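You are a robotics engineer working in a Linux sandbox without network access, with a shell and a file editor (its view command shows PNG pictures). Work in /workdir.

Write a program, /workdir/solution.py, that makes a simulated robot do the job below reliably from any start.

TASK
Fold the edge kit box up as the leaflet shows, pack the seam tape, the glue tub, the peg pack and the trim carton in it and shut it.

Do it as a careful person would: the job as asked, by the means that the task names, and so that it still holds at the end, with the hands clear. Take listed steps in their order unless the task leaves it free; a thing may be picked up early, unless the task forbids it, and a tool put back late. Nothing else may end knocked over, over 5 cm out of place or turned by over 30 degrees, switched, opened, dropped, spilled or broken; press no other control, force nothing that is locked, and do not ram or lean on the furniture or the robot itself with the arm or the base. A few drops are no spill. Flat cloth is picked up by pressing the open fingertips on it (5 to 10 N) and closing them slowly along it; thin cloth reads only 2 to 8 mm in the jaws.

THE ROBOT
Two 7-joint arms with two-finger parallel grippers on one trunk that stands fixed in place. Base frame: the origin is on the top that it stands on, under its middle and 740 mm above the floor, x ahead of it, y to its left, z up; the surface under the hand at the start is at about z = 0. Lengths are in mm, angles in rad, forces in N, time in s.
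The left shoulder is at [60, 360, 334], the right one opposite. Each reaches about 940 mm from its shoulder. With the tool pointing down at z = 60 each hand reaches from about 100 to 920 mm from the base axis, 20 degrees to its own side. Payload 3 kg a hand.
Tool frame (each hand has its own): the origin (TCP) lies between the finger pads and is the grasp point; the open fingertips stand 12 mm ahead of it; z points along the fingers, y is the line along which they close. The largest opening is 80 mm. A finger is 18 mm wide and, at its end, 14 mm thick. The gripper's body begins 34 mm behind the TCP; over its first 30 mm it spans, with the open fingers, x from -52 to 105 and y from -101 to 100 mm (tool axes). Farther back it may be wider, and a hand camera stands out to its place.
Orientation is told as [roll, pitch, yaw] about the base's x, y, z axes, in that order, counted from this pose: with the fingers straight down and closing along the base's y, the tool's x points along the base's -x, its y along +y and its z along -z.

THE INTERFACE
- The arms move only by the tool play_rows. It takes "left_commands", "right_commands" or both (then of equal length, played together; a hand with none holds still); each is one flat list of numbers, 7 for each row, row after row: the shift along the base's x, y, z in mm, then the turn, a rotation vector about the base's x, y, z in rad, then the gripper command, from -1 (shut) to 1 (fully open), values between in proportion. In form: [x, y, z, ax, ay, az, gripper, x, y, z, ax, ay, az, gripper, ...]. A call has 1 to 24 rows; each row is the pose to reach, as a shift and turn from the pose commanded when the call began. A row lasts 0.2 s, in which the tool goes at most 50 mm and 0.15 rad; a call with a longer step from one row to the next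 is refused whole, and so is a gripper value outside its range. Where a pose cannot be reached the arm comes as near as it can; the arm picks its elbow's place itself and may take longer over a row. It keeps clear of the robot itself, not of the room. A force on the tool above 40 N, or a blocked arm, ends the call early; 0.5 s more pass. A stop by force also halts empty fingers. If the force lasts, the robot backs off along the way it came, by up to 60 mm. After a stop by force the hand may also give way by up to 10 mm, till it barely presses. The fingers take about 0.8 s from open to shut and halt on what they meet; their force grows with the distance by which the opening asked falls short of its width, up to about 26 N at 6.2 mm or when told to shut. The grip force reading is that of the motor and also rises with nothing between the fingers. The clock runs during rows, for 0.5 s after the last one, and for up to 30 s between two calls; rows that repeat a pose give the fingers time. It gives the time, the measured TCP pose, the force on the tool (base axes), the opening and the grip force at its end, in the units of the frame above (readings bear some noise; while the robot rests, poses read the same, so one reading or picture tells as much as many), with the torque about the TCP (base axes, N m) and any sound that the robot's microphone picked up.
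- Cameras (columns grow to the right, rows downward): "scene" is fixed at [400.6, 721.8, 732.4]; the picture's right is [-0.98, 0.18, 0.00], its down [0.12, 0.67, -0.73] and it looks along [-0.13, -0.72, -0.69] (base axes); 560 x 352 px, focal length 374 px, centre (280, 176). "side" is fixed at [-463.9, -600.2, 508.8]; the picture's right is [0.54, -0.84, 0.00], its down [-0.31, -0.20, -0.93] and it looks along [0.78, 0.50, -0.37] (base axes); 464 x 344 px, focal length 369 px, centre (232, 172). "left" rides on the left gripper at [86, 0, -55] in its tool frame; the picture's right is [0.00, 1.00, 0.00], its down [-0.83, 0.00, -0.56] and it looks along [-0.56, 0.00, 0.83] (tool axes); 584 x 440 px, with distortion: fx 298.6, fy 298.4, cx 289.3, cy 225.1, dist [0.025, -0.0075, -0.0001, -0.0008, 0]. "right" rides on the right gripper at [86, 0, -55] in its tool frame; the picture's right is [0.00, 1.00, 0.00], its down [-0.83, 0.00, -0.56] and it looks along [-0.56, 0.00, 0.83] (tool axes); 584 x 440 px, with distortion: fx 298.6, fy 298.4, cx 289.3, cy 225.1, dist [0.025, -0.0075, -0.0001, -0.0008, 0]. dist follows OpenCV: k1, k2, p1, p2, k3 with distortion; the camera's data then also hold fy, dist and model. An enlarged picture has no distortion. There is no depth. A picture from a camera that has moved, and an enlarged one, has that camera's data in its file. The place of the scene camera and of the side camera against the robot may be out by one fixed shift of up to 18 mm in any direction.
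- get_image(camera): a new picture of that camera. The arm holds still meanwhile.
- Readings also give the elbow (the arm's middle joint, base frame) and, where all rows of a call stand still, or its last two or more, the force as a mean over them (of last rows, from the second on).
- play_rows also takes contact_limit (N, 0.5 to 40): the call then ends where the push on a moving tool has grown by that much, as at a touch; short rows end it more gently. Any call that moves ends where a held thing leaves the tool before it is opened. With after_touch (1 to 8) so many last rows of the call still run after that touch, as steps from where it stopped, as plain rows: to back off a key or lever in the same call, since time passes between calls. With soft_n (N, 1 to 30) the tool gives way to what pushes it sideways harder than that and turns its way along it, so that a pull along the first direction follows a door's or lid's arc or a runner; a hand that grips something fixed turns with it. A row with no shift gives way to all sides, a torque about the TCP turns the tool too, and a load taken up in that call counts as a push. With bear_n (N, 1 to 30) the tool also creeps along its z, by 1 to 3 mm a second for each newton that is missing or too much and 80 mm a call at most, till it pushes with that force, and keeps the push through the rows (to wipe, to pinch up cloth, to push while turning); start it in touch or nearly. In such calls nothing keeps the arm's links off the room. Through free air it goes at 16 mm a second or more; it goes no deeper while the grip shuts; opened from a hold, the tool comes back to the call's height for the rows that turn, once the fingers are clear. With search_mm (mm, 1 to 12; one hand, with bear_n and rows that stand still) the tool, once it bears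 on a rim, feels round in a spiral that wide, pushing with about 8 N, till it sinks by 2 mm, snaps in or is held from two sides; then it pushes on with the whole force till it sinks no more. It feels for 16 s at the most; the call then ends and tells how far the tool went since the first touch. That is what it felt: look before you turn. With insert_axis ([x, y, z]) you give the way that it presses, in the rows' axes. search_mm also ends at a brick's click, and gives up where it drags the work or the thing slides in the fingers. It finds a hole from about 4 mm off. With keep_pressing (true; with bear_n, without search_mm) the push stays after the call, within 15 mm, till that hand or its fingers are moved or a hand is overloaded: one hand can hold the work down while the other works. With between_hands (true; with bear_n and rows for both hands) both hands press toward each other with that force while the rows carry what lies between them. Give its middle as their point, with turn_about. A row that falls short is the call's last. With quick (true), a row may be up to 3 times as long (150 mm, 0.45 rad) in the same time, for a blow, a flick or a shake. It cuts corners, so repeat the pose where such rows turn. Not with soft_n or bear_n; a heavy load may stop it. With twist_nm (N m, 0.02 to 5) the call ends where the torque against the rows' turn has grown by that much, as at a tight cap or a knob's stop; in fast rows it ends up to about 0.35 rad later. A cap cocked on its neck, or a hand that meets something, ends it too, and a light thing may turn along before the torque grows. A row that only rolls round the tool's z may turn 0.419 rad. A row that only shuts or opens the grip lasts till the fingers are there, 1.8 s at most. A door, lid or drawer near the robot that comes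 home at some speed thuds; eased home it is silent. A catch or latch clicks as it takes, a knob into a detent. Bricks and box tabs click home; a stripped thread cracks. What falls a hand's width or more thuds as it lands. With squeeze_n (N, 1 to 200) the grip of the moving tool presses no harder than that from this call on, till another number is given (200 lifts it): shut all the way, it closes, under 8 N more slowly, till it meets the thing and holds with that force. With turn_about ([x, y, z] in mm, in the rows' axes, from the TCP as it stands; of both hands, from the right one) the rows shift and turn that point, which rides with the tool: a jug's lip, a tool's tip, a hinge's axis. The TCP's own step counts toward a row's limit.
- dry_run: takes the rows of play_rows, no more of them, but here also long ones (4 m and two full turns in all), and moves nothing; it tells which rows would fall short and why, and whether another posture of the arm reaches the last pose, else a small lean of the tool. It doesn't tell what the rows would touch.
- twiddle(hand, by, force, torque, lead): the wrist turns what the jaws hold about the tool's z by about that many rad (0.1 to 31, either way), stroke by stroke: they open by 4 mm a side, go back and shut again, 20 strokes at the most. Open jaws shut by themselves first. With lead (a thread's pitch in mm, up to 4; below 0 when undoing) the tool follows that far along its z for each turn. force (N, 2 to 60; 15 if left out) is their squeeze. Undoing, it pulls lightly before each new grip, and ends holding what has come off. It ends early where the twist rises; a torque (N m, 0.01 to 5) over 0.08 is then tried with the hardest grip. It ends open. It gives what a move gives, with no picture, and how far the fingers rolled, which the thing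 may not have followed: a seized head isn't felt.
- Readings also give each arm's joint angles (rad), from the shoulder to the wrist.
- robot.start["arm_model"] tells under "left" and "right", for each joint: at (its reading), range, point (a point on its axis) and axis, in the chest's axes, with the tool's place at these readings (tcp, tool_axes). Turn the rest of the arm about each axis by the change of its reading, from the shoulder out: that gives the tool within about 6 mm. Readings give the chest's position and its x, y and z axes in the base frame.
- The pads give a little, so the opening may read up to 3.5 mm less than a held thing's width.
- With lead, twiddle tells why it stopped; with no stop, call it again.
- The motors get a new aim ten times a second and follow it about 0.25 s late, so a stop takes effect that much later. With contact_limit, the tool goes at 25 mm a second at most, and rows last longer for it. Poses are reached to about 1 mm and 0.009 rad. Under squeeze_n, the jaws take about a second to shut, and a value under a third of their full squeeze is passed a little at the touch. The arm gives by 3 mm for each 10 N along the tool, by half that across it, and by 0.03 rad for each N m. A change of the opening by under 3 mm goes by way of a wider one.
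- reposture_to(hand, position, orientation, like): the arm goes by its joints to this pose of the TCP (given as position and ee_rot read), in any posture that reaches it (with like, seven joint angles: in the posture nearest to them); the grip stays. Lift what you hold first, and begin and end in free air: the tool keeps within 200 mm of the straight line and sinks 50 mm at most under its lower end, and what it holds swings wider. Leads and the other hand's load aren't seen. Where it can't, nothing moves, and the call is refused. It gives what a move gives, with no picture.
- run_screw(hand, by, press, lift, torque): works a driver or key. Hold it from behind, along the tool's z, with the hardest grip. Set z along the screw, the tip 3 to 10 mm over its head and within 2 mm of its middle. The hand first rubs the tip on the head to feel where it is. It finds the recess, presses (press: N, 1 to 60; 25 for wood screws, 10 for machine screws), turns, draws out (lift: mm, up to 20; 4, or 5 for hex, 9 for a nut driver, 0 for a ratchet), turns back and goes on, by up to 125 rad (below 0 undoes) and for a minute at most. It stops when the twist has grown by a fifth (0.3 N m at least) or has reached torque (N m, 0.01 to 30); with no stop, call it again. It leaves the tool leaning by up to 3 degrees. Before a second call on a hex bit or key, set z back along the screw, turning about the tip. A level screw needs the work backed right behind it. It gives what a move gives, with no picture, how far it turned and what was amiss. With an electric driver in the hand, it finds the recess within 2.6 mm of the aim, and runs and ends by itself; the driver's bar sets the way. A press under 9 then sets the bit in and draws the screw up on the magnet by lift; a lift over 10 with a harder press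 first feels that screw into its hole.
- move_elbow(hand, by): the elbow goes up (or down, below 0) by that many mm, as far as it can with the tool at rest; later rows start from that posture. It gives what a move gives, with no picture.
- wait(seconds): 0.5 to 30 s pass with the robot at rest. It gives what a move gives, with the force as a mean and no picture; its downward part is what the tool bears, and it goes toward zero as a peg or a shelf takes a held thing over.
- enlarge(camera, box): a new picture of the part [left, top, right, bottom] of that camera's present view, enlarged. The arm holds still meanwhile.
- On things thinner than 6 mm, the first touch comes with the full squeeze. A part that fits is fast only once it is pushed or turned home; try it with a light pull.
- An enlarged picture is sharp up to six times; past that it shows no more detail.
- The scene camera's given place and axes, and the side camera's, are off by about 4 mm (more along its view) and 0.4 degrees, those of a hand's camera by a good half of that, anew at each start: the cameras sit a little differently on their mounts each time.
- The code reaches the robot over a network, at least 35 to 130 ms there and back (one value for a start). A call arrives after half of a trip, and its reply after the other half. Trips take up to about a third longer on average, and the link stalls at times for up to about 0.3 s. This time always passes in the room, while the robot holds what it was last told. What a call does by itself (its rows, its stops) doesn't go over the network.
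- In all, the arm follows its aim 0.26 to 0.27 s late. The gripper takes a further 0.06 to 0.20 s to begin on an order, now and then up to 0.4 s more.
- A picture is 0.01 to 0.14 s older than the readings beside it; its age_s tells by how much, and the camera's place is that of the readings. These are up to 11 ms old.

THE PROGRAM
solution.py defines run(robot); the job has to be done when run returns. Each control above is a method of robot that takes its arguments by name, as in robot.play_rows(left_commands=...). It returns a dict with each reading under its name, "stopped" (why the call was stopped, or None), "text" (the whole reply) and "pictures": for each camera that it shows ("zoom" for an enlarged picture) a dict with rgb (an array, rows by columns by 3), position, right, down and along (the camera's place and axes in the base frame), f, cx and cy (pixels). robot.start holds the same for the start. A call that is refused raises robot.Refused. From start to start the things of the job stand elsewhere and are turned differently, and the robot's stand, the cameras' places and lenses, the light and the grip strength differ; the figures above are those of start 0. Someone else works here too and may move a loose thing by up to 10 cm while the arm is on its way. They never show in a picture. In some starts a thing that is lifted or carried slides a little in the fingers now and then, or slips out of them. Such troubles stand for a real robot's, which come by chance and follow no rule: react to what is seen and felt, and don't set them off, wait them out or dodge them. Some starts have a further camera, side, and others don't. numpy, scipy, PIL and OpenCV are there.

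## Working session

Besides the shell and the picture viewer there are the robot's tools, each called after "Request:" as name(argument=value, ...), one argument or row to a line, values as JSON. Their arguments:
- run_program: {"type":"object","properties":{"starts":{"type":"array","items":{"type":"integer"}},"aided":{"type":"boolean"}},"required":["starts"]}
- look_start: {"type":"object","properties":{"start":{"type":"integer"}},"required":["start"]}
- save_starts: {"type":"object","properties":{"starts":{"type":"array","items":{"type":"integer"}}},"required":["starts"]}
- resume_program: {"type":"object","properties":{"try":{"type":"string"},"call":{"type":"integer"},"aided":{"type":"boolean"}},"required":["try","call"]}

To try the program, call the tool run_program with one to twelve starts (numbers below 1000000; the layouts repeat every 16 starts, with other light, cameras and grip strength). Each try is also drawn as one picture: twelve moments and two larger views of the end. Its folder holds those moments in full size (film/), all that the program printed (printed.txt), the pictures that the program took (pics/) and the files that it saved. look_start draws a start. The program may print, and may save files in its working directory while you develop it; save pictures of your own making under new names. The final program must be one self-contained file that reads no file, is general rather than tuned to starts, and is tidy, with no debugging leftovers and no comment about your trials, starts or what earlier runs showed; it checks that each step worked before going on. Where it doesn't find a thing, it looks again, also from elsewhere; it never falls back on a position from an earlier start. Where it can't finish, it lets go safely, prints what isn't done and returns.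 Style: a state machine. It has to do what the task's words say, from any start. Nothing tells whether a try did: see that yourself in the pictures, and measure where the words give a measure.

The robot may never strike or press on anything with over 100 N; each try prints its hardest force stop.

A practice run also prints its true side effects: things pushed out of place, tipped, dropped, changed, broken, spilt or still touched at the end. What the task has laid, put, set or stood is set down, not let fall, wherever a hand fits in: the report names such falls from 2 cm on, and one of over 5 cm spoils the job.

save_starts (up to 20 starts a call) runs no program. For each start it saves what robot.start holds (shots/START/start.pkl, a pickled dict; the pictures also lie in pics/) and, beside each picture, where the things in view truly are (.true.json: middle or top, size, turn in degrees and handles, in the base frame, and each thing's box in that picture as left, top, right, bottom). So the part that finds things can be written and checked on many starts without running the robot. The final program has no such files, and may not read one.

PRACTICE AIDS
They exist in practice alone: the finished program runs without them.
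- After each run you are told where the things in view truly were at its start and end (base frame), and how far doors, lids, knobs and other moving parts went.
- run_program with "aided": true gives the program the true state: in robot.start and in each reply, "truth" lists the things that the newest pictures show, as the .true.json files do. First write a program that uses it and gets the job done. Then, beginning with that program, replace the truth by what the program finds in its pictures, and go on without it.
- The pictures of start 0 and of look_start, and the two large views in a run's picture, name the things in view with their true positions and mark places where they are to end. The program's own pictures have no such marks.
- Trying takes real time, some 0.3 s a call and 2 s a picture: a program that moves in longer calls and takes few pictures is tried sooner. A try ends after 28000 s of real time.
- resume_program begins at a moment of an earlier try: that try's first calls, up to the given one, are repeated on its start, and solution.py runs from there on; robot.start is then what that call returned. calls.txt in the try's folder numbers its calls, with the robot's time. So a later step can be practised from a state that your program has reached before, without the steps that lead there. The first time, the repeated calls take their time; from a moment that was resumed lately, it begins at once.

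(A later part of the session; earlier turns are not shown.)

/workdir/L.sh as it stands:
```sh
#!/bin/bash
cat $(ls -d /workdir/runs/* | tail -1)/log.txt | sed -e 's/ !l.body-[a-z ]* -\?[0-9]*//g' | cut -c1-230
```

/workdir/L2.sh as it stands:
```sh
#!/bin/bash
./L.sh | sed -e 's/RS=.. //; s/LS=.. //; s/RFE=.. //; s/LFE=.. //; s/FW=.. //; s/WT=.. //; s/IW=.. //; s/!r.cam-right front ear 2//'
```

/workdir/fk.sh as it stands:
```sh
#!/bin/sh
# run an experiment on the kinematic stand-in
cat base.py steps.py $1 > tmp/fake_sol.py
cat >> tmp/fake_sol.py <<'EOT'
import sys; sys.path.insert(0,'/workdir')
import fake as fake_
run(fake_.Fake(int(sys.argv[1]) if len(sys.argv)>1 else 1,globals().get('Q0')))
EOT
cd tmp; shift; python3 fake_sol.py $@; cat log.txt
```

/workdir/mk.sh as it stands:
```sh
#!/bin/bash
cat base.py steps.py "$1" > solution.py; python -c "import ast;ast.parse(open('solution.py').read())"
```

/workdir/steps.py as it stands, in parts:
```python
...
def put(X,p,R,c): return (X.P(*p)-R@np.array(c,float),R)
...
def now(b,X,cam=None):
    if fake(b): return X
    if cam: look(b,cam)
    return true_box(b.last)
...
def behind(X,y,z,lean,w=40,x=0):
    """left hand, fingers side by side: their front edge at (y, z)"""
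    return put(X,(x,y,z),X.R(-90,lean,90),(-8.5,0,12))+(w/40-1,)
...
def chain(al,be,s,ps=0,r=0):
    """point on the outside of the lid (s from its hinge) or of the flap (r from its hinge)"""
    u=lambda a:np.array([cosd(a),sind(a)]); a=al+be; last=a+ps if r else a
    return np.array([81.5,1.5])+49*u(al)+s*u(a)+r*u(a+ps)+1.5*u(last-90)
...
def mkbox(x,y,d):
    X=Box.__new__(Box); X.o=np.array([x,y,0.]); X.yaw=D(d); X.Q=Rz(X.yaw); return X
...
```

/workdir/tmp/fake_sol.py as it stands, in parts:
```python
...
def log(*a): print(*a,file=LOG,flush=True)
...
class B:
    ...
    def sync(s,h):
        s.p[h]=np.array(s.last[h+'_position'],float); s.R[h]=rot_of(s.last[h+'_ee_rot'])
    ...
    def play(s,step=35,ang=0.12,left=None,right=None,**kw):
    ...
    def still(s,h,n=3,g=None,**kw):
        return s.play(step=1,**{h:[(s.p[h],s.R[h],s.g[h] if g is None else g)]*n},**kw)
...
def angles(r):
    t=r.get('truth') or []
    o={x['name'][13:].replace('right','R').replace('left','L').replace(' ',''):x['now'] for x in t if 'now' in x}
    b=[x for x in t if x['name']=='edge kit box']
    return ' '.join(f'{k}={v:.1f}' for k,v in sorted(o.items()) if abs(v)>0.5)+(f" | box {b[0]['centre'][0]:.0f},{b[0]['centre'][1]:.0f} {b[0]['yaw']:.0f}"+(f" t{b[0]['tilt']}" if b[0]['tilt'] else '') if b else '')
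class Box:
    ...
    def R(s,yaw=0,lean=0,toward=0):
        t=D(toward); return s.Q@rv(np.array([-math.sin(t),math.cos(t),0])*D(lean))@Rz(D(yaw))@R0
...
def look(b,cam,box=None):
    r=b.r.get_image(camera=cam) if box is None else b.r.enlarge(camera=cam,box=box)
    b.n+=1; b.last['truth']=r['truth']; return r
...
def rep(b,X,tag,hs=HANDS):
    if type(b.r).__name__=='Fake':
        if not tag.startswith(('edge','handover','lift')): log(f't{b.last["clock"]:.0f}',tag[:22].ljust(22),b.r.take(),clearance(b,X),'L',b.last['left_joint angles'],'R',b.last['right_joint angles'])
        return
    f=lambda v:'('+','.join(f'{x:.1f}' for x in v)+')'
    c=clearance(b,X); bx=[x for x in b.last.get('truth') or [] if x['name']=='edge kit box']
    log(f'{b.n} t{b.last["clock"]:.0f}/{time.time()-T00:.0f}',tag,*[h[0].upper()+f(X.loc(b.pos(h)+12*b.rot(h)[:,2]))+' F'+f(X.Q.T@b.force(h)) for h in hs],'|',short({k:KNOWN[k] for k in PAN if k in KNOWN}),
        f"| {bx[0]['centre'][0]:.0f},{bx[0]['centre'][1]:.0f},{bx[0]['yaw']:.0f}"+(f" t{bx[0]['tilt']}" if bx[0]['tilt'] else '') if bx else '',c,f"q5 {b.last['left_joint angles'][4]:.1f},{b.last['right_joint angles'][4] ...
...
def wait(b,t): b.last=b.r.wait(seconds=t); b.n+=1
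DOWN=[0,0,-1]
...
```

```bash
cd /workdir && head -12 runs/053_start1/log.txt | sed -e 's/RS=.. //; s/LS=.. //; s/RFE=.. //; s/LFE=.. //; s/FW=.. //; s/WT=.. //; s/IW=.. //' | cut -c1-200; sed -n 260,272p runs/053_start1/calls.txt
```

```text
2 t589/99 holder off L(0.6,33.1,130.3) F(0.2,0.8,1.6) R(34.4,-132.4,105.3) F(-0.2,-0.3,0.3) | RBE=92 LBE=91 BW=90 LID=34 RLW=90 LLW=90 LF=51 | 320,29,-20  q5 0.8,1.7 el 643
6 t593/105 swung L(-9.4,15.6,88.3) F(-0.5,-0.8,1.5) R(45.7,-121.5,105.1) F(-0.5,0.0,-0.8) | RBE=92 LBE=91 BW=90 LID=62 RLW=90 LLW=90 LF=51 | 306,24,-20  q5 1.0,1.7 el 579
8 t597/112 caught L(-9.4,15.5,88.1) F(-0.5,0.4,-0.4) R(35.0,-87.6,94.5) F(0.6,0.2,-0.1) | RBE=92 LBE=91 BW=90 LID=64 RLW=90 LLW=90 LF=67 | 307,27,-19  q5 1.0,1.8 el 557
10 t601/119 backed L(-10.6,92.0,32.4) F(0.7,0.5,0.6) R(35.0,-87.8,94.7) F(0.8,-0.5,1.6) | RBE=92 LBE=91 BW=90 LID=62 RLW=90 LLW=90 LF=73 | 306,24,-19  q5 1.6,1.8 el 504
11 t602/121 flap 69 68 L(-10.6,92.3,32.6) F(-0.2,1.4,0.5) R(34.1,-86.4,84.6) F(0.6,-1.4,1.3) | RBE=92 LBE=91 BW=90 LID=65 RLW=90 LLW=90 LF=79 | 305,25,-19  q5 1.6,1.9 el 493
12 t604/122 flap 70 80 L(-10.6,92.3,32.6) F(-0.2,0.9,-0.2) R(34.6,-83.2,79.4) F(0.4,-1.3,0.9) | RBE=92 LBE=91 BW=90 LID=66 RLW=90 LLW=90 LF=86 | 306,25,-19  q5 1.6,1.9 el 485
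13 t605/123 flap 70 92 L(-10.7,92.4,32.6) F(0.5,1.2,-0.2) R(34.8,-79.1,76.9) F(-0.2,-2.0,1.1) | RBE=92 LBE=91 BW=90 LID=67 RLW=90 LLW=90 LF=93 | 306,25,-19  q5 1.6,1.9 el 479
14 t606/125 flap 70 105 L(-10.6,92.6,32.5) F(-0.5,2.0,-0.7) R(34.6,-73.5,75.1) F(0.8,-2.2,1.6) | RBE=92 LBE=90 BW=89 LID=68 RLW=90 LLW=90 LF=102 | 306,24,-19  q5 1.6,1.9 el 477
15 t607/128 flap 74 104 L(-10.6,92.4,32.5) F(-0.6,2.1,0.3) R(35.0,-75.4,65.0) F(0.4,-2.4,1.2) | RBE=92 LBE=90 BW=89 LID=72 RLW=90 LLW=90 LF=101 | 306,24,-19  q5 1.6,1.9 el 469
16 t608/130 flap 77 101 L(-10.6,92.4,32.5) F(-0.1,2.0,0.1) R(34.4,-77.0,57.4) F(-0.1,-0.8,2.9) | RBE=92 LBE=90 BW=89 LID=75 RLW=90 LLW=90 LF=100 | 305,24,-19  q5 1.6,2.0 el 466
17 t610/132 flap 80 98 L(-10.4,92.4,32.9) F(-1.0,1.9,0.9) R(34.3,-77.2,55.7) F(-1.8,1.1,18.6) | RBE=92 LBE=90 BW=88 LID=76 RLW=90 LLW=90 LF=100 | 305,24,-19  q5 1.6,2.0 el 467
18 t612/135 above L(-10.5,92.0,32.4) F(-0.9,0.3,0.2) R(33.9,-87.8,96.0) F(0.6,-0.8,1.1) | RBE=90 LBE=90 BW=84 LID=67 RLW=90 LLW=90 LF=73 | 304,21,-19  q5 1.6,1.8 el 501
260 582.9 s play_rows
261 584.6 s play_rows
262 586.0 s play_rows
263 588.9 s play_rows
264 590.5 s play_rows
265 591.9 s play_rows
266 593.2 s play_rows
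267 593.3 s get_image
268 595.0 s play_rows
269 596.6 s play_rows
270 599.7 s play_rows
271 601.0 s play_rows
272 602.4 s play_rows
```

```bash
cd /workdir && cat >> steps.py <<'EOF'
def tuck_lid(b,X,ps=51,s=94,xl=-15,xr=20,ll=22,lr=30):
    cn=lambda be:behind(X,*chain(90,be,s),ll,w=40,x=xl)
    Rp=lambda y,z:put(X,(xr,y,z),X.R(90,lr,-90),(-8.5,0,12))+(-0.5,)
    F=lambda be,ps,r=26:Rp(*chain(90,be,152.9,ps,r))
    p=F(66,ps); b.play(left=[cn(66)],step=4); b.play(right=[(p[0]+X.Q@[0,-12,14],)+p[1:]],step=20); rep(b,X,'near')
    for be,ps,r in((66,ps,26),(67,70,26),(68,88,26),(69,105,26),(73,105,24),(77,102,20),(81,98,11)):
        b.play(left=[cn(be)],right=[F(be,ps,r)],step=3); rep(b,X,f'flap {be} {ps}')
    b.play(right=[(b.p['right']+X.Q@[0,-10,3],b.R['right']),Rp(-125,95)],step=10); look(b,'right'); rep(b,X,'right off')
    b.play(left=[cn(86),cn(91)],step=2); rep(b,X,'down')
    b.still('left',8,bear_n=8,insert_axis=DOWN); rep(b,X,'pressed'); wait(b,4)
    b.sync('left')
    for dz in(3,2,3,10): b.play(left=[(b.p['left']+[0,0,dz],b.R['left'])],step=2); wait(b,1); rep(b,X,'easing',['left'])
    b.play(left=[(b.p['left']+X.Q@[0,60,130],b.R['left'])],step=25); look(b,'left'); rep(b,X,'off')
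    for k in range(4): wait(b,20); rep(b,X,f'later {angles(b.last)}')
EOF
cat > e.py <<'EOF'
Q0={'left':[1.68,-0.09,-0.88,2.76,0.73,0.37,-1.79],'right':[0.95,0.41,-0.1,2.42,2.19,0.25,-2.52]}
@safe
def run(b):
    X=now(b,mkbox(306,24,-20),'right'); log(X.o,math.degrees(X.yaw))
    tuck_lid(b,X)
EOF
./fk.sh e.py | cut -c1-120; ./mk.sh e.py
```

```text
[306.  24.   0.] -20.0
t7 near                   gap 10 bulge/l6  L [1.78, 0.13, -0.79, 2.7, 1.33, 0.41, -2.17] R [1.03, -0.04, -0.03, 2.76, 2.
t9 flap 66 51             gap 8 bulge/l6  L [1.78, 0.13, -0.79, 2.7, 1.33, 0.41, -2.17] R [1.03, 0.04, -0.03, 2.71, 2.36
t10 flap 67 70             gap 5 bulge/l6  L [1.78, 0.14, -0.79, 2.69, 1.34, 0.41, -2.18] R [1.03, 0.08, -0.04, 2.69, 2.
t11 flap 68 88             gap 1 bulge/l6  L [1.78, 0.15, -0.78, 2.69, 1.35, 0.42, -2.19] R [1.03, 0.12, -0.05, 2.66, 2.
t13 flap 69 105            gap -5 bulge/l6  L [1.78, 0.16, -0.78, 2.68, 1.37, 0.42, -2.2] R [1.04, 0.15, -0.05, 2.64, 2.
t14 flap 73 105            gap -7 bulge/l6  L [1.77, 0.19, -0.77, 2.67, 1.41, 0.43, -2.23] R [1.04, 0.17, -0.06, 2.63, 2
t15 flap 77 102            gap -7 bulge/l6  L [1.77, 0.22, -0.75, 2.66, 1.45, 0.45, -2.26] R [1.04, 0.19, -0.07, 2.63, 2
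t16 flap 81 98             gap -9 bulge/l6  L [1.76, 0.26, -0.74, 2.64, 1.49, 0.46, -2.29] R [1.04, 0.19, -0.08, 2.64, 2
t19 right off              gap 3 bulge/l6  L [1.76, 0.26, -0.74, 2.64, 1.49, 0.46, -2.29] R [1.02, -0.03, -0.08, 2.82, 2
t21 down                   gap 36 bulge/l6  L [1.74, 0.33, -0.71, 2.62, 1.58, 0.49, -2.35] R [1.02, -0.03, -0.08, 2.82, 
t23 pressed                gap 36 bulge/l6  L [1.74, 0.33, -0.71, 2.62, 1.58, 0.49, -2.35] R [1.02, -0.03, -0.08, 2.82, 
t29 easing                 gap 36 bulge/l6  L [1.74, 0.31, -0.72, 2.62, 1.57, 0.49, -2.34] R [1.02, -0.03, -0.08, 2.82, 
t31 easing                 gap 36 bulge/l6  L [1.75, 0.31, -0.72, 2.62, 1.56, 0.48, -2.33] R [1.02, -0.03, -0.08, 2.82, 
t33 easing                 gap 36 bulge/l6  L [1.75, 0.29, -0.73, 2.63, 1.54, 0.48, -2.32] R [1.02, -0.03, -0.08, 2.82, 
t36 easing                 gap 36 bulge/l6  L [1.76, 0.25, -0.74, 2.65, 1.49, 0.46, -2.27] R [1.02, -0.03, -0.08, 2.82, 
t38 off                    gap 53 bulge/l6  L [1.28, -0.43, -0.6, 2.88, 0.26, 0.5, -1.43] R [1.02, -0.03, -0.08, 2.82, 2
t58 later                  gap 999   L [1.28, -0.43, -0.6, 2.88, 0.26, 0.5, -1.43] R [1.02, -0.03, -0.08, 2.82, 2.41, 0.
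t78 later                  gap 999   L [1.28, -0.43, -0.6, 2.88, 0.26, 0.5, -1.43] R [1.02, -0.03, -0.08, 2.82, 2.41, 0.
t98 later                  gap 999   L [1.28, -0.43, -0.6, 2.88, 0.26, 0.5, -1.43] R [1.02, -0.03, -0.08, 2.82, 2.41, 0.
t118 later                  gap 999   L [1.28, -0.43, -0.6, 2.88, 0.26, 0.5, -1.43] R [1.02, -0.03, -0.08, 2.82, 2.41, 0
```

Request:
resume_program(
  try="runs/053_start1",
  call=267,
  aided=true,
)

```text
start 1: the program ran to its end; ended at 719 s after 29 calls; force stops 0; side effects: edge box flap is still touched; picture: runs/058_start1/film.png
truly, at the start (base frame, mm): edge kit box middle [246.0, -175.0, 2.0], turned 19.0 degrees; seam tape middle [248.0, -511.0, 10.0], turned 173.0 degrees; edge kit box inside top [245.0, -173.0, 3.0], turned 19.0 degrees; glue tub middle [141.0, -576.0, 12.0], turned -8.0 degrees; peg pack middle [412.0, -487.0, 11.0], turned 135.0 degrees; trim carton middle [255.0, -629.0, 10.0], turned 100.0 degrees; box leaflet middle [570.0, -217.0, 133.0], turned -91.0 degrees; edge kit box right back ear middle [316.0, -39.0, 2.0], turned to 0.0 degrees (shut 90.0, open 0.0); edge kit box inner wall middle [299.0, -328.0, 2.0], turned to 0.0 degrees (shut 90.0, open 0.0); edge kit box right side middle [351.0, -138.0, 2.0], turned to 0.0 degrees (shut 90.0, open 0.0); edge kit box wall top middle [290.0, -302.0, 2.0], turned to -0.0 degrees (shut 90.0, open 0.0); edge kit box right front ear middle [386.0, -240.0, 2.0], turned to -0.0 degrees (shut 90.0, open 0.0); edge kit box right lid wing middle [272.0, 57.0, 2.0], turned to 0.0 degrees (shut 90.0, open 0.0); edge kit box front wall middle [280.0, -275.0, 2.0], turned to -0.0 degrees (shut 90.0, open 0.0); edge kit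 box left front ear middle [176.0, -313.0, 2.0], turned to -0.0 degrees (shut 90.0, open 0.0); edge kit box back wall middle [211.0, -75.0, 2.0], turned to -0.0 degrees (shut 90.0, open 0.0)
truly, at the end (base frame, mm): edge kit box middle [303.0, 30.0, 2.0], turned -20.0 degrees; seam tape middle [248.0, -511.0, 10.0], turned 173.0 degrees; edge kit box inside top [304.0, 32.0, 3.0], turned -20.0 degrees; glue tub middle [141.0, -576.0, 12.0], turned -8.0 degrees; peg pack middle [412.0, -487.0, 11.0], turned 135.0 degrees; trim carton middle [255.0, -629.0, 10.0], turned 100.0 degrees; edge kit box lid flap middle [317.0, 70.0, 201.0], turned to -6.1 degrees (shut 90.0, open 0.0); edge kit box wall top middle [277.0, -44.0, 51.0], turned to 89.5 degrees (shut 90.0, open 0.0); edge kit box front wall middle [276.0, -47.0, 26.0], turned to 89.4 degrees (shut 90.0, open 0.0); edge kit box lid middle [330.0, 104.0, 112.0], turned to 57.7 degrees (shut 90.0, open 0.0); edge kit box inner wall middle [278.0, -40.0, 26.0], turned to 89.7 degrees (shut 90.0, open 0.0); edge kit box left lid wing middle [246.0, 114.0, 108.0], turned to 89.8 degrees (shut 90.0, open 0.0); edge kit box right lid wing middle [401.0, 59.0, 108.0], turned to 89.6 degrees (shut 90.0, open 0.0); edge kit box right side middle [385.0, 1.0, 26.0], turned to 89.2 degrees (shut 90.0, open 0.0); edge kit box left back ear middle [274.0, 125.0, 26.0], turned to 88.3 degrees (shut 90.0, open 0.0); edge kit box back wall middle [335.0, 120.0, 22.0], turned to 55.9 degrees (shut 90.0, open 0.0)
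truly, parts that move: edge kit box right back ear turns from 90 (shut) to 0 (open) degrees: 0 at the start, 0 to 92.1 on the way, 92.1 at the end; edge kit box inner wall turns from 90 (shut) to 0 (open) degrees: 0 at the start, 0 to 89.7 on the way, 89.7 at the end; edge kit box right side turns from 90 (shut) to 0 (open) degrees: 0 at the start, 0 to 89.5 on the way, 89.2 at the end; edge kit box wall top turns from 90 (shut) to 0 (open) degrees: -0 at the start, -0 to 89.6 on the way, 89.5 at the end; edge kit box right front ear turns from 90 (shut) to 0 (open) degrees: -0 at the start, -0 to -0 on the way, -0 at the end; edge kit box right lid wing turns from 90 (shut) to 0 (open) degrees: 0 at the start, 0 to 89.7 on the way, 89.6 at the end; edge kit box front wall turns from 90 (shut) to 0 (open) degrees: -0 at the start, -0 to 89.4 on the way, 89.4 at the end; edge kit box left front ear turns from 90 (shut) to 0 (open) degrees: -0 at the start, -0 to -0 on the way, -0 at the end
```

```bash
cd /workdir && ./L2.sh
```

```text
[305.9  23.8   0. ] -20.07005602636646
3 t597/25 near L(-15.2,3.7,86.1) F(0.6,-0.1,1.6) R(19.7,-101.7,112.3) F(-0.4,0.1,0.2) | RBE=92 LBE=91 BW=90 LID=63 RLW=90 LLW=90 LF=51 | 297,15,-20  q5 1.3,2.2 el 559
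4 t599/28 flap 66 51 L(-15.1,3.9,86.0) F(-0.4,1.7,0.5) R(19.8,-90.1,98.3) F(-0.4,-2.4,0.3) | RBE=92 LBE=91 BW=90 LID=64 RLW=90 LLW=90 LF=72 | 297,17,-20  q5 1.3,2.3 el 544
5 t600/29 flap 67 70 L(-14.5,3.4,83.7) F(-0.1,-0.0,-1.4) R(19.8,-85.6,89.3) F(-0.8,0.2,-0.1) | RBE=92 LBE=90 BW=90 LID=67 RLW=90 LLW=90 LF=70 | 301,24,-19  q5 1.3,2.4 el 527
6 t604/36 flap 68 88 L(-14.9,3.0,82.8) F(0.4,0.4,2.0) R(20.3,-80.7,80.8) F(-1.2,-1.9,0.8) | RBE=92 LBE=90 BW=90 LID=70 RLW=90 LLW=90 LF=74 | 303,30,-19  q5 1.2,2.7 el 558
7 t606/38 flap 69 105 L(-14.5,2.9,81.7) F(0.8,2.8,1.2) R(19.7,-73.4,75.3) F(0.5,-2.5,0.0) | RBE=92 LBE=90 BW=89 LID=73 RLW=90 LLW=90 LF=84 | 304,32,-19  q5 1.2,2.7 el 560
8 t608/41 flap 73 105 L(-15.2,0.1,75.5) F(0.1,0.0,1.2) R(19.7,-75.3,67.8) F(0.3,0.0,-0.3) | RBE=92 LBE=90 BW=88 LID=78 RLW=90 LLW=90 LF=67 | 304,35,-19  q5 1.2,2.7 el 552
9 t609/44 flap 77 102 L(-14.8,-1.5,69.0) F(-0.1,0.1,1.0) R(20.6,-77.0,61.4) F(0.1,0.4,0.5) | RBE=92 LBE=90 BW=89 LID=82 RLW=90 LLW=90 LF=60 | 305,36,-19  q5 1.1,2.7 el 558
10 t610/45 flap 81 98 L(-14.5,-2.9,63.4) F(-0.1,-1.0,3.8) R(20.5,-78.9,59.7) F(0.9,0.1,-0.4) | RBE=92 LBE=90 BW=90 LID=84 RLW=90 LLW=90 LF=48 | 305,36,-19  q5 1.1,2.7 el 555
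12 t613/51 right off L(-14.5,-2.9,63.0) F(-0.1,-0.5,2.3) R(19.4,-131.4,91.0) F(-0.5,-0.3,0.7) | RBE=92 LBE=90 BW=90 LID=85 RLW=90 LLW=90 LF=47 | 305,36,-19  q5 1.1,2.4 el 592
13 t616/54 down L(-14.3,-1.9,53.2) F(-4.5,3.8,24.7) R(19.5,-131.4,91.0) F(0.1,-0.2,0.7) | RBE=92 LBE=90 BW=89 LID=92 RLW=90 LLW=90 LF=-55 | 305,36,-19  q5 1.1,2.4 el 590
14 t618/58 pressed L(-14.1,-2.3,55.2) F(-1.4,3.7,10.4) R(19.5,-131.4,91.0) F(0.1,0.0,0.0) | RBE=92 LBE=89 BW=87 LID=93 RLW=90 LLW=90 LF=-28 | 305,35,-19  q5 1.1,2.4 el 591
17 t625/67 easing L(-14.1,-3.6,56.7) F(1.0,0.6,2.0) | RBE=92 LBE=89 BW=88 LID=92 RLW=90 LLW=90 LF=-11 | 305,34,-19  q5 1.1,2.4 el 593
   resync left [-1.2 -0.6 -2.7]
19 t628/70 easing L(-14.5,-3.4,57.8) F(-0.3,-0.3,0.6) | RBE=92 LBE=89 BW=87 LID=91 RLW=90 LLW=90 LF=-7 | 305,34,-19  q5 1.1,2.4 el 590
21 t630/74 easing L(-13.7,-3.9,60.6) F(0.3,0.3,0.5) | RBE=92 LBE=89 BW=87 LID=90 RLW=90 LLW=90 LF=-7 | 305,33,-19  q5 1.1,2.4 el 590
23 t634/79 easing L(-14.1,-4.7,70.4) F(0.2,-0.4,0.8) | RBE=92 LBE=89 BW=87 LID=84 RLW=90 LLW=90 LF=-7 | 304,32,-19  q5 1.1,2.4 el 587
25 t636/85 off L(-14.9,56.1,201.2) F(0.0,-0.4,0.5) R(19.5,-131.4,90.9) F(-0.2,-0.2,0.1) | RBE=92 LBE=88 BW=87 LID=58 RLW=90 LLW=90 LF=-6 | 303,30,-20  q5 1.0,2.4 el 617
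26 t657/108 later Lbackear=88.3 Llidwing=89.9 Lside=89.3 Rlidwing=89.7 Rside=89.3 frontwall=89.4 innerwall=89.6 lid=57.7 lidflap=-6.2 walltop=89.5 | box 303,30 -20 L(-14.8,56.1,201.0) F(0.0,0.1,0.0) R(19.5,-131.4,90.9) F(0.0,-0.0,
27 t678/130 later Lbackear=88.3 Llidwing=89.9 Lside=89.3 Rlidwing=89.7 Rside=89.3 frontwall=89.4 innerwall=89.7 lid=57.7 lidflap=-6.2 walltop=89.5 | box 303,30 -20 L(-14.8,56.1,201.0) F(-0.0,0.1,0.1) R(19.5,-131.4,90.9) F(-0.0,-0.
28 t698/157 later Lbackear=88.3 Llidwing=89.8 Lside=89.2 Rlidwing=89.7 Rside=89.3 frontwall=89.4 innerwall=89.7 lid=57.7 lidflap=-6.1 walltop=89.5 | box 303,30 -20 L(-14.8,56.1,201.0) F(-0.0,0.1,0.0) R(19.5,-131.4,90.9) F(0.0,-0.0
29 t719/185 later Lbackear=88.3 Llidwing=89.8 Lside=89.2 Rlidwing=89.6 Rside=89.2 frontwall=89.4 innerwall=89.7 lid=57.7 lidflap=-6.1 walltop=89.5 | box 303,30 -20 L(-14.8,56.1,201.0) F(-0.0,0.1,0.0) R(19.5,-131.4,90.9) F(-0.0,0.0
```

```bash
cd /workdir && cat > e.py <<'EOF'
Q0={'left':[1.68,-0.09,-0.88,2.76,0.73,0.37,-1.79],'right':[0.95,0.41,-0.1,2.42,2.19,0.25,-2.52]}
@safe
def run(b):
    X=now(b,mkbox(306,24,-20),'right'); log(X.o,math.degrees(X.yaw)); rep(b,X,'start')
    cn=lambda be,s=80:behind(X,*chain(90,be,s),28,w=40,x=-15)
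    b.still('right',3,bear_n=10,keep_pressing=True,insert_axis=DOWN); rep(b,X,'standing')
    b.sync('left'); b.play(left=[behind(X,100,36,22,x=-10),behind(X,100,100,25,x=-10),behind(X,12,100,28,x=-15)],step=20); rep(b,X,'over')
    for t in(74,78,81,84): b.play(left=[cn(t)],step=3); rep(b,X,f'swing {t}')
    b.sync('right'); b.play(right=[(b.p['right']+X.Q@[0,-3,6],b.R['right']),(b.p['right']+X.Q@[0,-50,40],b.R['right'])],step=6); look(b,'right'); rep(b,X,'right off')
    b.play(left=[cn(87),cn(90)],step=2); rep(b,X,'down')
    b.still('left',8,bear_n=8,insert_axis=DOWN); rep(b,X,'pressed'); wait(b,4)
    b.sync('left')
    for dz in(3,2,3,10): b.play(left=[(b.p['left']+[0,0,dz],b.R['left'])],step=2); wait(b,1); rep(b,X,'easing',['left'])
    b.play(left=[(b.p['left']+X.Q@[0,60,130],b.R['left'])],step=25); look(b,'left'); rep(b,X,'off')
    for k in range(5): wait(b,15); log(b.last['clock'],angles(b.last))
EOF
./mk.sh e.py
```

```text
(no output)
```

Request:
resume_program(
  try="runs/053_start1",
  call=278,
  aided=true,
)

```text
start 1: the program ran to its end; ended at 724 s after 27 calls; force stops 0; side effects: none; picture: runs/059_start1/film.png
truly, at the start (base frame, mm): edge kit box middle [246.0, -175.0, 2.0], turned 19.0 degrees; seam tape middle [248.0, -511.0, 10.0], turned 173.0 degrees; edge kit box inside top [245.0, -173.0, 3.0], turned 19.0 degrees; glue tub middle [141.0, -576.0, 12.0], turned -8.0 degrees; peg pack middle [412.0, -487.0, 11.0], turned 135.0 degrees; trim carton middle [255.0, -629.0, 10.0], turned 100.0 degrees; box leaflet middle [570.0, -217.0, 133.0], turned -91.0 degrees; edge kit box right back ear middle [316.0, -39.0, 2.0], turned to 0.0 degrees (shut 90.0, open 0.0); edge kit box inner wall middle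 [299.0, -328.0, 2.0], turned to 0.0 degrees (shut 90.0, open 0.0); edge kit box right side middle [351.0, -138.0, 2.0], turned to 0.0 degrees (shut 90.0, open 0.0); edge kit box wall top middle [290.0, -302.0, 2.0], turned to -0.0 degrees (shut 90.0, open 0.0); edge kit box right front ear middle [386.0, -240.0, 2.0], turned to -0.0 degrees (shut 90.0, open 0.0); edge kit box right lid wing middle [272.0, 57.0, 2.0], turned to 0.0 degrees (shut 90.0, open 0.0); edge kit box front wall middle [280.0, -275.0, 2.0], turned to -0.0 degrees (shut 90.0, open 0.0); edge kit box left front ear middle [176.0, -313.0, 2.0], turned to -0.0 degrees (shut 90.0, open 0.0); edge kit box back wall middle [211.0, -75.0, 2.0], turned to -0.0 degrees (shut 90.0, open 0.0)
truly, at the end (base frame, mm): edge kit box middle [305.0, 24.0, 2.0], turned -19.0 degrees; seam tape middle [248.0, -511.0, 10.0], turned 173.0 degrees; edge kit box inside top [306.0, 25.0, 3.0], turned -19.0 degrees; glue tub middle [141.0, -576.0, 12.0], turned -8.0 degrees; peg pack middle [412.0, -487.0, 11.0], turned 135.0 degrees; trim carton middle [255.0, -629.0, 10.0], turned 100.0 degrees; edge kit box wall top middle [279.0, -50.0, 51.0], turned to 89.5 degrees (shut 90.0, open 0.0); edge kit box front wall middle [278.0, -54.0, 26.0], turned to 89.4 degrees (shut 90.0, open 0.0); edge kit box inner wall middle [281.0, -47.0, 26.0], turned to 89.7 degrees (shut 90.0, open 0.0); edge kit box lid middle [308.0, 30.0, 47.0], turned to 94.9 degrees (shut 90.0, open 0.0); edge kit box right side middle [387.0, -5.0, 26.0], turned to 89.7 degrees (shut 90.0, open 0.0); edge kit box right lid wing middle [384.0, 1.0, 28.0], turned to 89.7 degrees (shut 90.0, open 0.0); edge kit box back wall middle [333.0, 102.0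, 26.0], turned to 87.6 degrees (shut 90.0, open 0.0); edge kit box left back ear middle [275.0, 117.0, 26.0], turned to 89.5 degrees (shut 90.0, open 0.0); edge kit box left lid wing middle [229.0, 55.0, 28.0], turned to 89.3 degrees (shut 90.0, open 0.0); edge kit box left side middle [223.0, 52.0, 26.0], turned to 89.7 degrees (shut 90.0, open 0.0)
truly, parts that move: edge kit box right back ear turns from 90 (shut) to 0 (open) degrees: 0 at the start, 0 to 92.1 on the way, 89.4 at the end; edge kit box inner wall turns from 90 (shut) to 0 (open) degrees: 0 at the start, 0 to 89.7 on the way, 89.7 at the end; edge kit box right side turns from 90 (shut) to 0 (open) degrees: 0 at the start, 0 to 89.7 on the way, 89.7 at the end; edge kit box wall top turns from 90 (shut) to 0 (open) degrees: -0 at the start, -0 to 89.6 on the way, 89.5 at the end; edge kit box right front ear turns from 90 (shut) to 0 (open) degrees: -0 at the start, -0 to -0 on the way, -0 at the end; edge kit box right lid wing turns from 90 (shut) to 0 (open) degrees: 0 at the start, 0 to 89.7 on the way, 89.7 at the end; edge kit box front wall turns from 90 (shut) to 0 (open) degrees: -0 at the start, -0 to 89.4 on the way, 89.4 at the end; edge kit box left front ear turns from 90 (shut) to 0 (open) degrees: -0 at the start, -0 to -0 on the way, -0 at the end
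```

```bash
cd /workdir && ./L2.sh
```

```text
[305.   23.9   0. ] -19.288725338668897
1 t610/16 start L(-8.7,92.7,32.7) F(-0.7,2.0,0.9) R(34.4,-77.0,55.5) F(-1.0,1.0,18.2) | RBE=92 LBE=90 BW=88 LID=76 RLW=90 LLW=90 LF=100 | 305,24,-19  q5 1.6,2.0 el 465
2 t611/18 standing L(-8.7,92.7,32.4) F(-0.1,1.5,0.5) R(34.6,-78.0,56.3) F(-1.2,1.1,12.2) | RBE=92 LBE=90 BW=88 LID=76 RLW=90 LLW=90 LF=98 | 305,24,-19 t1  q5 1.6,2.0 el 467
3 t614/21 over L(-14.5,17.9,96.0) F(-0.5,0.8,-0.4) R(34.7,-78.0,56.3) F(-0.5,0.7,8.9) | RBE=92 LBE=89 BW=86 LID=78 RLW=90 LLW=90 LF=96 | 305,24,-19  q5 1.4,2.0 el 537
4 t617/24 swing 74 L(-14.4,11.7,70.3) F(0.5,1.1,4.8) R(34.8,-78.5,55.7) F(-0.5,0.7,11.6) | RBE=92 LBE=89 BW=86 LID=82 RLW=90 LLW=90 LF=93 | 305,24,-19  q5 1.6,2.0 el 497
5 t618/25 swing 78 L(-14.6,10.6,65.6) F(-1.5,2.0,3.1) R(34.7,-78.8,55.7) F(0.6,-0.8,9.0) | RBE=92 LBE=89 BW=87 LID=85 RLW=90 LLW=90 LF=91 | 305,24,-19  q5 1.6,2.0 el 486
6 t619/26 swing 81 L(-14.4,9.8,60.9) F(0.2,0.2,1.3) R(34.7,-78.8,55.7) F(-0.8,-0.8,9.7) | RBE=92 LBE=89 BW=87 LID=89 RLW=90 LLW=89 LF=90 | 305,24,-19  q5 1.6,2.0 el 477
7 t620/28 swing 84 L(-13.4,9.1,56.7) F(0.2,0.1,0.4) R(34.7,-78.8,55.7) F(-0.1,-0.7,9.2) | RBE=89 LBE=89 BW=87 LID=92 RLW=90 LLW=89 LF=87 | 305,24,-19  q5 1.6,2.0 el 475
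   resync right [-0.8  0.3 -2.9]
9 t623/34 right off L(-13.3,8.9,56.7) F(-0.4,-0.4,-0.7) R(33.8,-128.8,92.8) F(-0.1,0.1,-0.1) | RBE=89 LBE=89 BW=87 LID=92 RLW=90 LLW=89 LF=87 | 305,24,-19  q5 1.6,1.8 el 535
10 t625/37 down L(-13.8,8.2,53.0) F(-2.9,2.0,15.6) R(33.9,-128.9,92.8) F(0.2,0.2,-0.1) | RBE=89 LBE=89 BW=88 LID=94 RLW=90 LLW=89 LF=86 | 305,24,-19  q5 1.7,1.8 el 530
11 t627/40 pressed L(-13.7,8.8,53.2) F(-1.8,0.6,8.7) R(33.9,-128.9,92.7) F(0.1,-0.1,0.0) | RBE=89 LBE=89 BW=88 LID=95 RLW=90 LLW=89 LF=85 | 305,24,-19  q5 1.6,1.8 el 529
   resync left [ 0.   0.  -2.8]
14 t634/49 easing L(-13.6,8.7,53.4) F(-0.2,-0.4,0.9) | RBE=89 LBE=89 BW=88 LID=95 RLW=90 LLW=89 LF=85 | 305,24,-19  q5 1.6,1.8 el 531
16 t637/51 easing L(-13.6,8.7,56.0) F(0.1,-0.1,0.2) | RBE=89 LBE=89 BW=88 LID=95 RLW=90 LLW=89 LF=85 | 305,24,-19  q5 1.6,1.8 el 533
18 t639/53 easing L(-13.6,8.7,58.4) F(-0.2,0.1,-0.0) | RBE=89 LBE=89 BW=88 LID=95 RLW=90 LLW=89 LF=85 | 305,24,-19  q5 1.6,1.8 el 533
20 t643/55 easing L(-14.5,8.2,68.8) F(0.1,-0.2,0.1) | RBE=89 LBE=89 BW=88 LID=95 RLW=90 LLW=89 LF=85 | 305,24,-19  q5 1.6,1.8 el 550
22 t645/59 off L(-14.4,68.7,199.4) F(-0.7,-0.4,-0.2) R(33.9,-128.9,92.7) F(-0.3,-0.4,-0.4) | RBE=89 LBE=90 BW=88 LID=95 RLW=90 LLW=89 LF=85 | 305,24,-19  q5 0.5,1.8 el 761
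661.1 Lbackear=89.5 Llidwing=89.3 Lside=89.7 Rlidwing=89.7 Rside=89.7 backwall=87.6 frontwall=89.4 innerwall=89.7 lid=94.9 lidflap=84.8 walltop=89.5 | box 305,24 -19
676.7 Lbackear=89.5 Llidwing=89.3 Lside=89.7 Rlidwing=89.7 Rside=89.7 backwall=87.6 frontwall=89.4 innerwall=89.7 lid=94.9 lidflap=84.8 walltop=89.5 | box 305,24 -19
692.4 Lbackear=89.5 Llidwing=89.3 Lside=89.7 Rlidwing=89.7 Rside=89.7 backwall=87.6 frontwall=89.4 innerwall=89.7 lid=94.9 lidflap=84.8 walltop=89.5 | box 305,24 -19
708.0 Lbackear=89.5 Llidwing=89.3 Lside=89.7 Rlidwing=89.7 Rside=89.7 backwall=87.6 frontwall=89.4 innerwall=89.7 lid=94.9 lidflap=84.8 walltop=89.5 | box 305,24 -19
723.6 Lbackear=89.5 Llidwing=89.3 Lside=89.7 Rlidwing=89.7 Rside=89.7 backwall=87.6 frontwall=89.4 innerwall=89.7 lid=94.9 lidflap=84.8 walltop=89.5 | box 305,24 -19
```

```bash
cd /workdir
ls runs/059_start1/film runs/059_start1/pics; python3 -c "
from PIL import Image
im=Image.open('runs/059_start1/film.png'); im.crop((0,600,1280,1000)).save('tmp/v.png')"
```

```text
runs/059_start1/film:
00_600s.png
01_600s.png
02_632s.png
03_632s.png
04_632s.png
05_677s.png
06_677s.png
07_724s.png
08_724s.png
09_724s.png
10_724s.png
11_724s.png

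runs/059_start1/pics:
340_right.json
340_right.png
348_right.json
348_right.png
362_left.json
362_left.png
```

View /workdir/tmp/v.png

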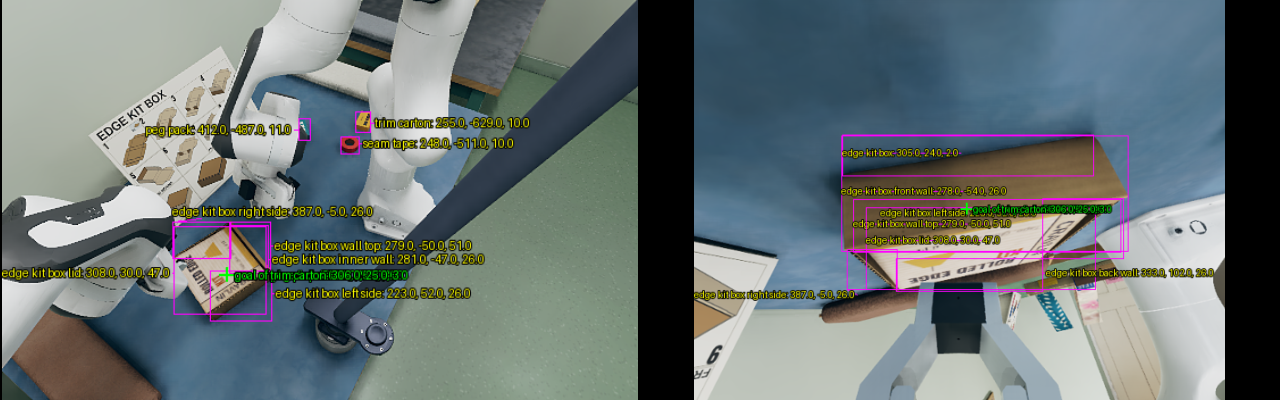

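```bash
cd /workdir && nproc; free -g | head -2; ps aux --sort=-%cpu | head -5 | cut -c1-150; ls runs | tr '\n' ' '; ls tmp/*.png | head -40
```

```text
2
               total        used        free      shared  buff/cache   available
Mem:               3           0           3           0           0           3
USER       PID %CPU %MEM    VSZ   RSS TTY      STAT START   TIME COMMAND
root      3648  0.2  0.0      0     0 ?        I    15:12   0:01 [kdamond.0]
root         1  0.2  0.3  65528 13200 ?        S<Ll 12:59   0:17 /process_api --firecracker-init --addr 0.0.0.0:2024 --max-ws-buffer-size 32768 --bloc
root      3710  0.0  0.0      0     0 ?        I    15:17   0:00 [kworker/0:2-virtio_vsock]
002_start0 003_start13 004_start13 005_start13 006_start13 007_start13 008_start13 009_start1 010_start1 011_start1 012_start1 013_start1 014_start1 015_start1 016_start1 017_start1 018_start1 019_start1 020_start1 021_start1 022_start1 023_start1 024_start1 025_start1 026_start1 027_start1 028_start1 029_start13 030_start1 031_start1 031_start15 031_start2 031_start6 032_start1 033_start0 033_start1 034_start1 035_start1 036_start1 037_start1 038_start1 039_start1 040_start1 041_start1 042_start1 043_start1 044_start1 045_start1 046_start1 047_start1 048_start1 049_start1 050_start1 051_start1 052_start1 053_start1 054_start1 055_start1 056_start1 057_start1 058_start1 059_start1 tmp/a.png
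tmp/hand.png
tmp/leaf.png
tmp/ortho.png
tmp/scenes0.png
tmp/scenes1.png
tmp/sides.png
tmp/v.png
```

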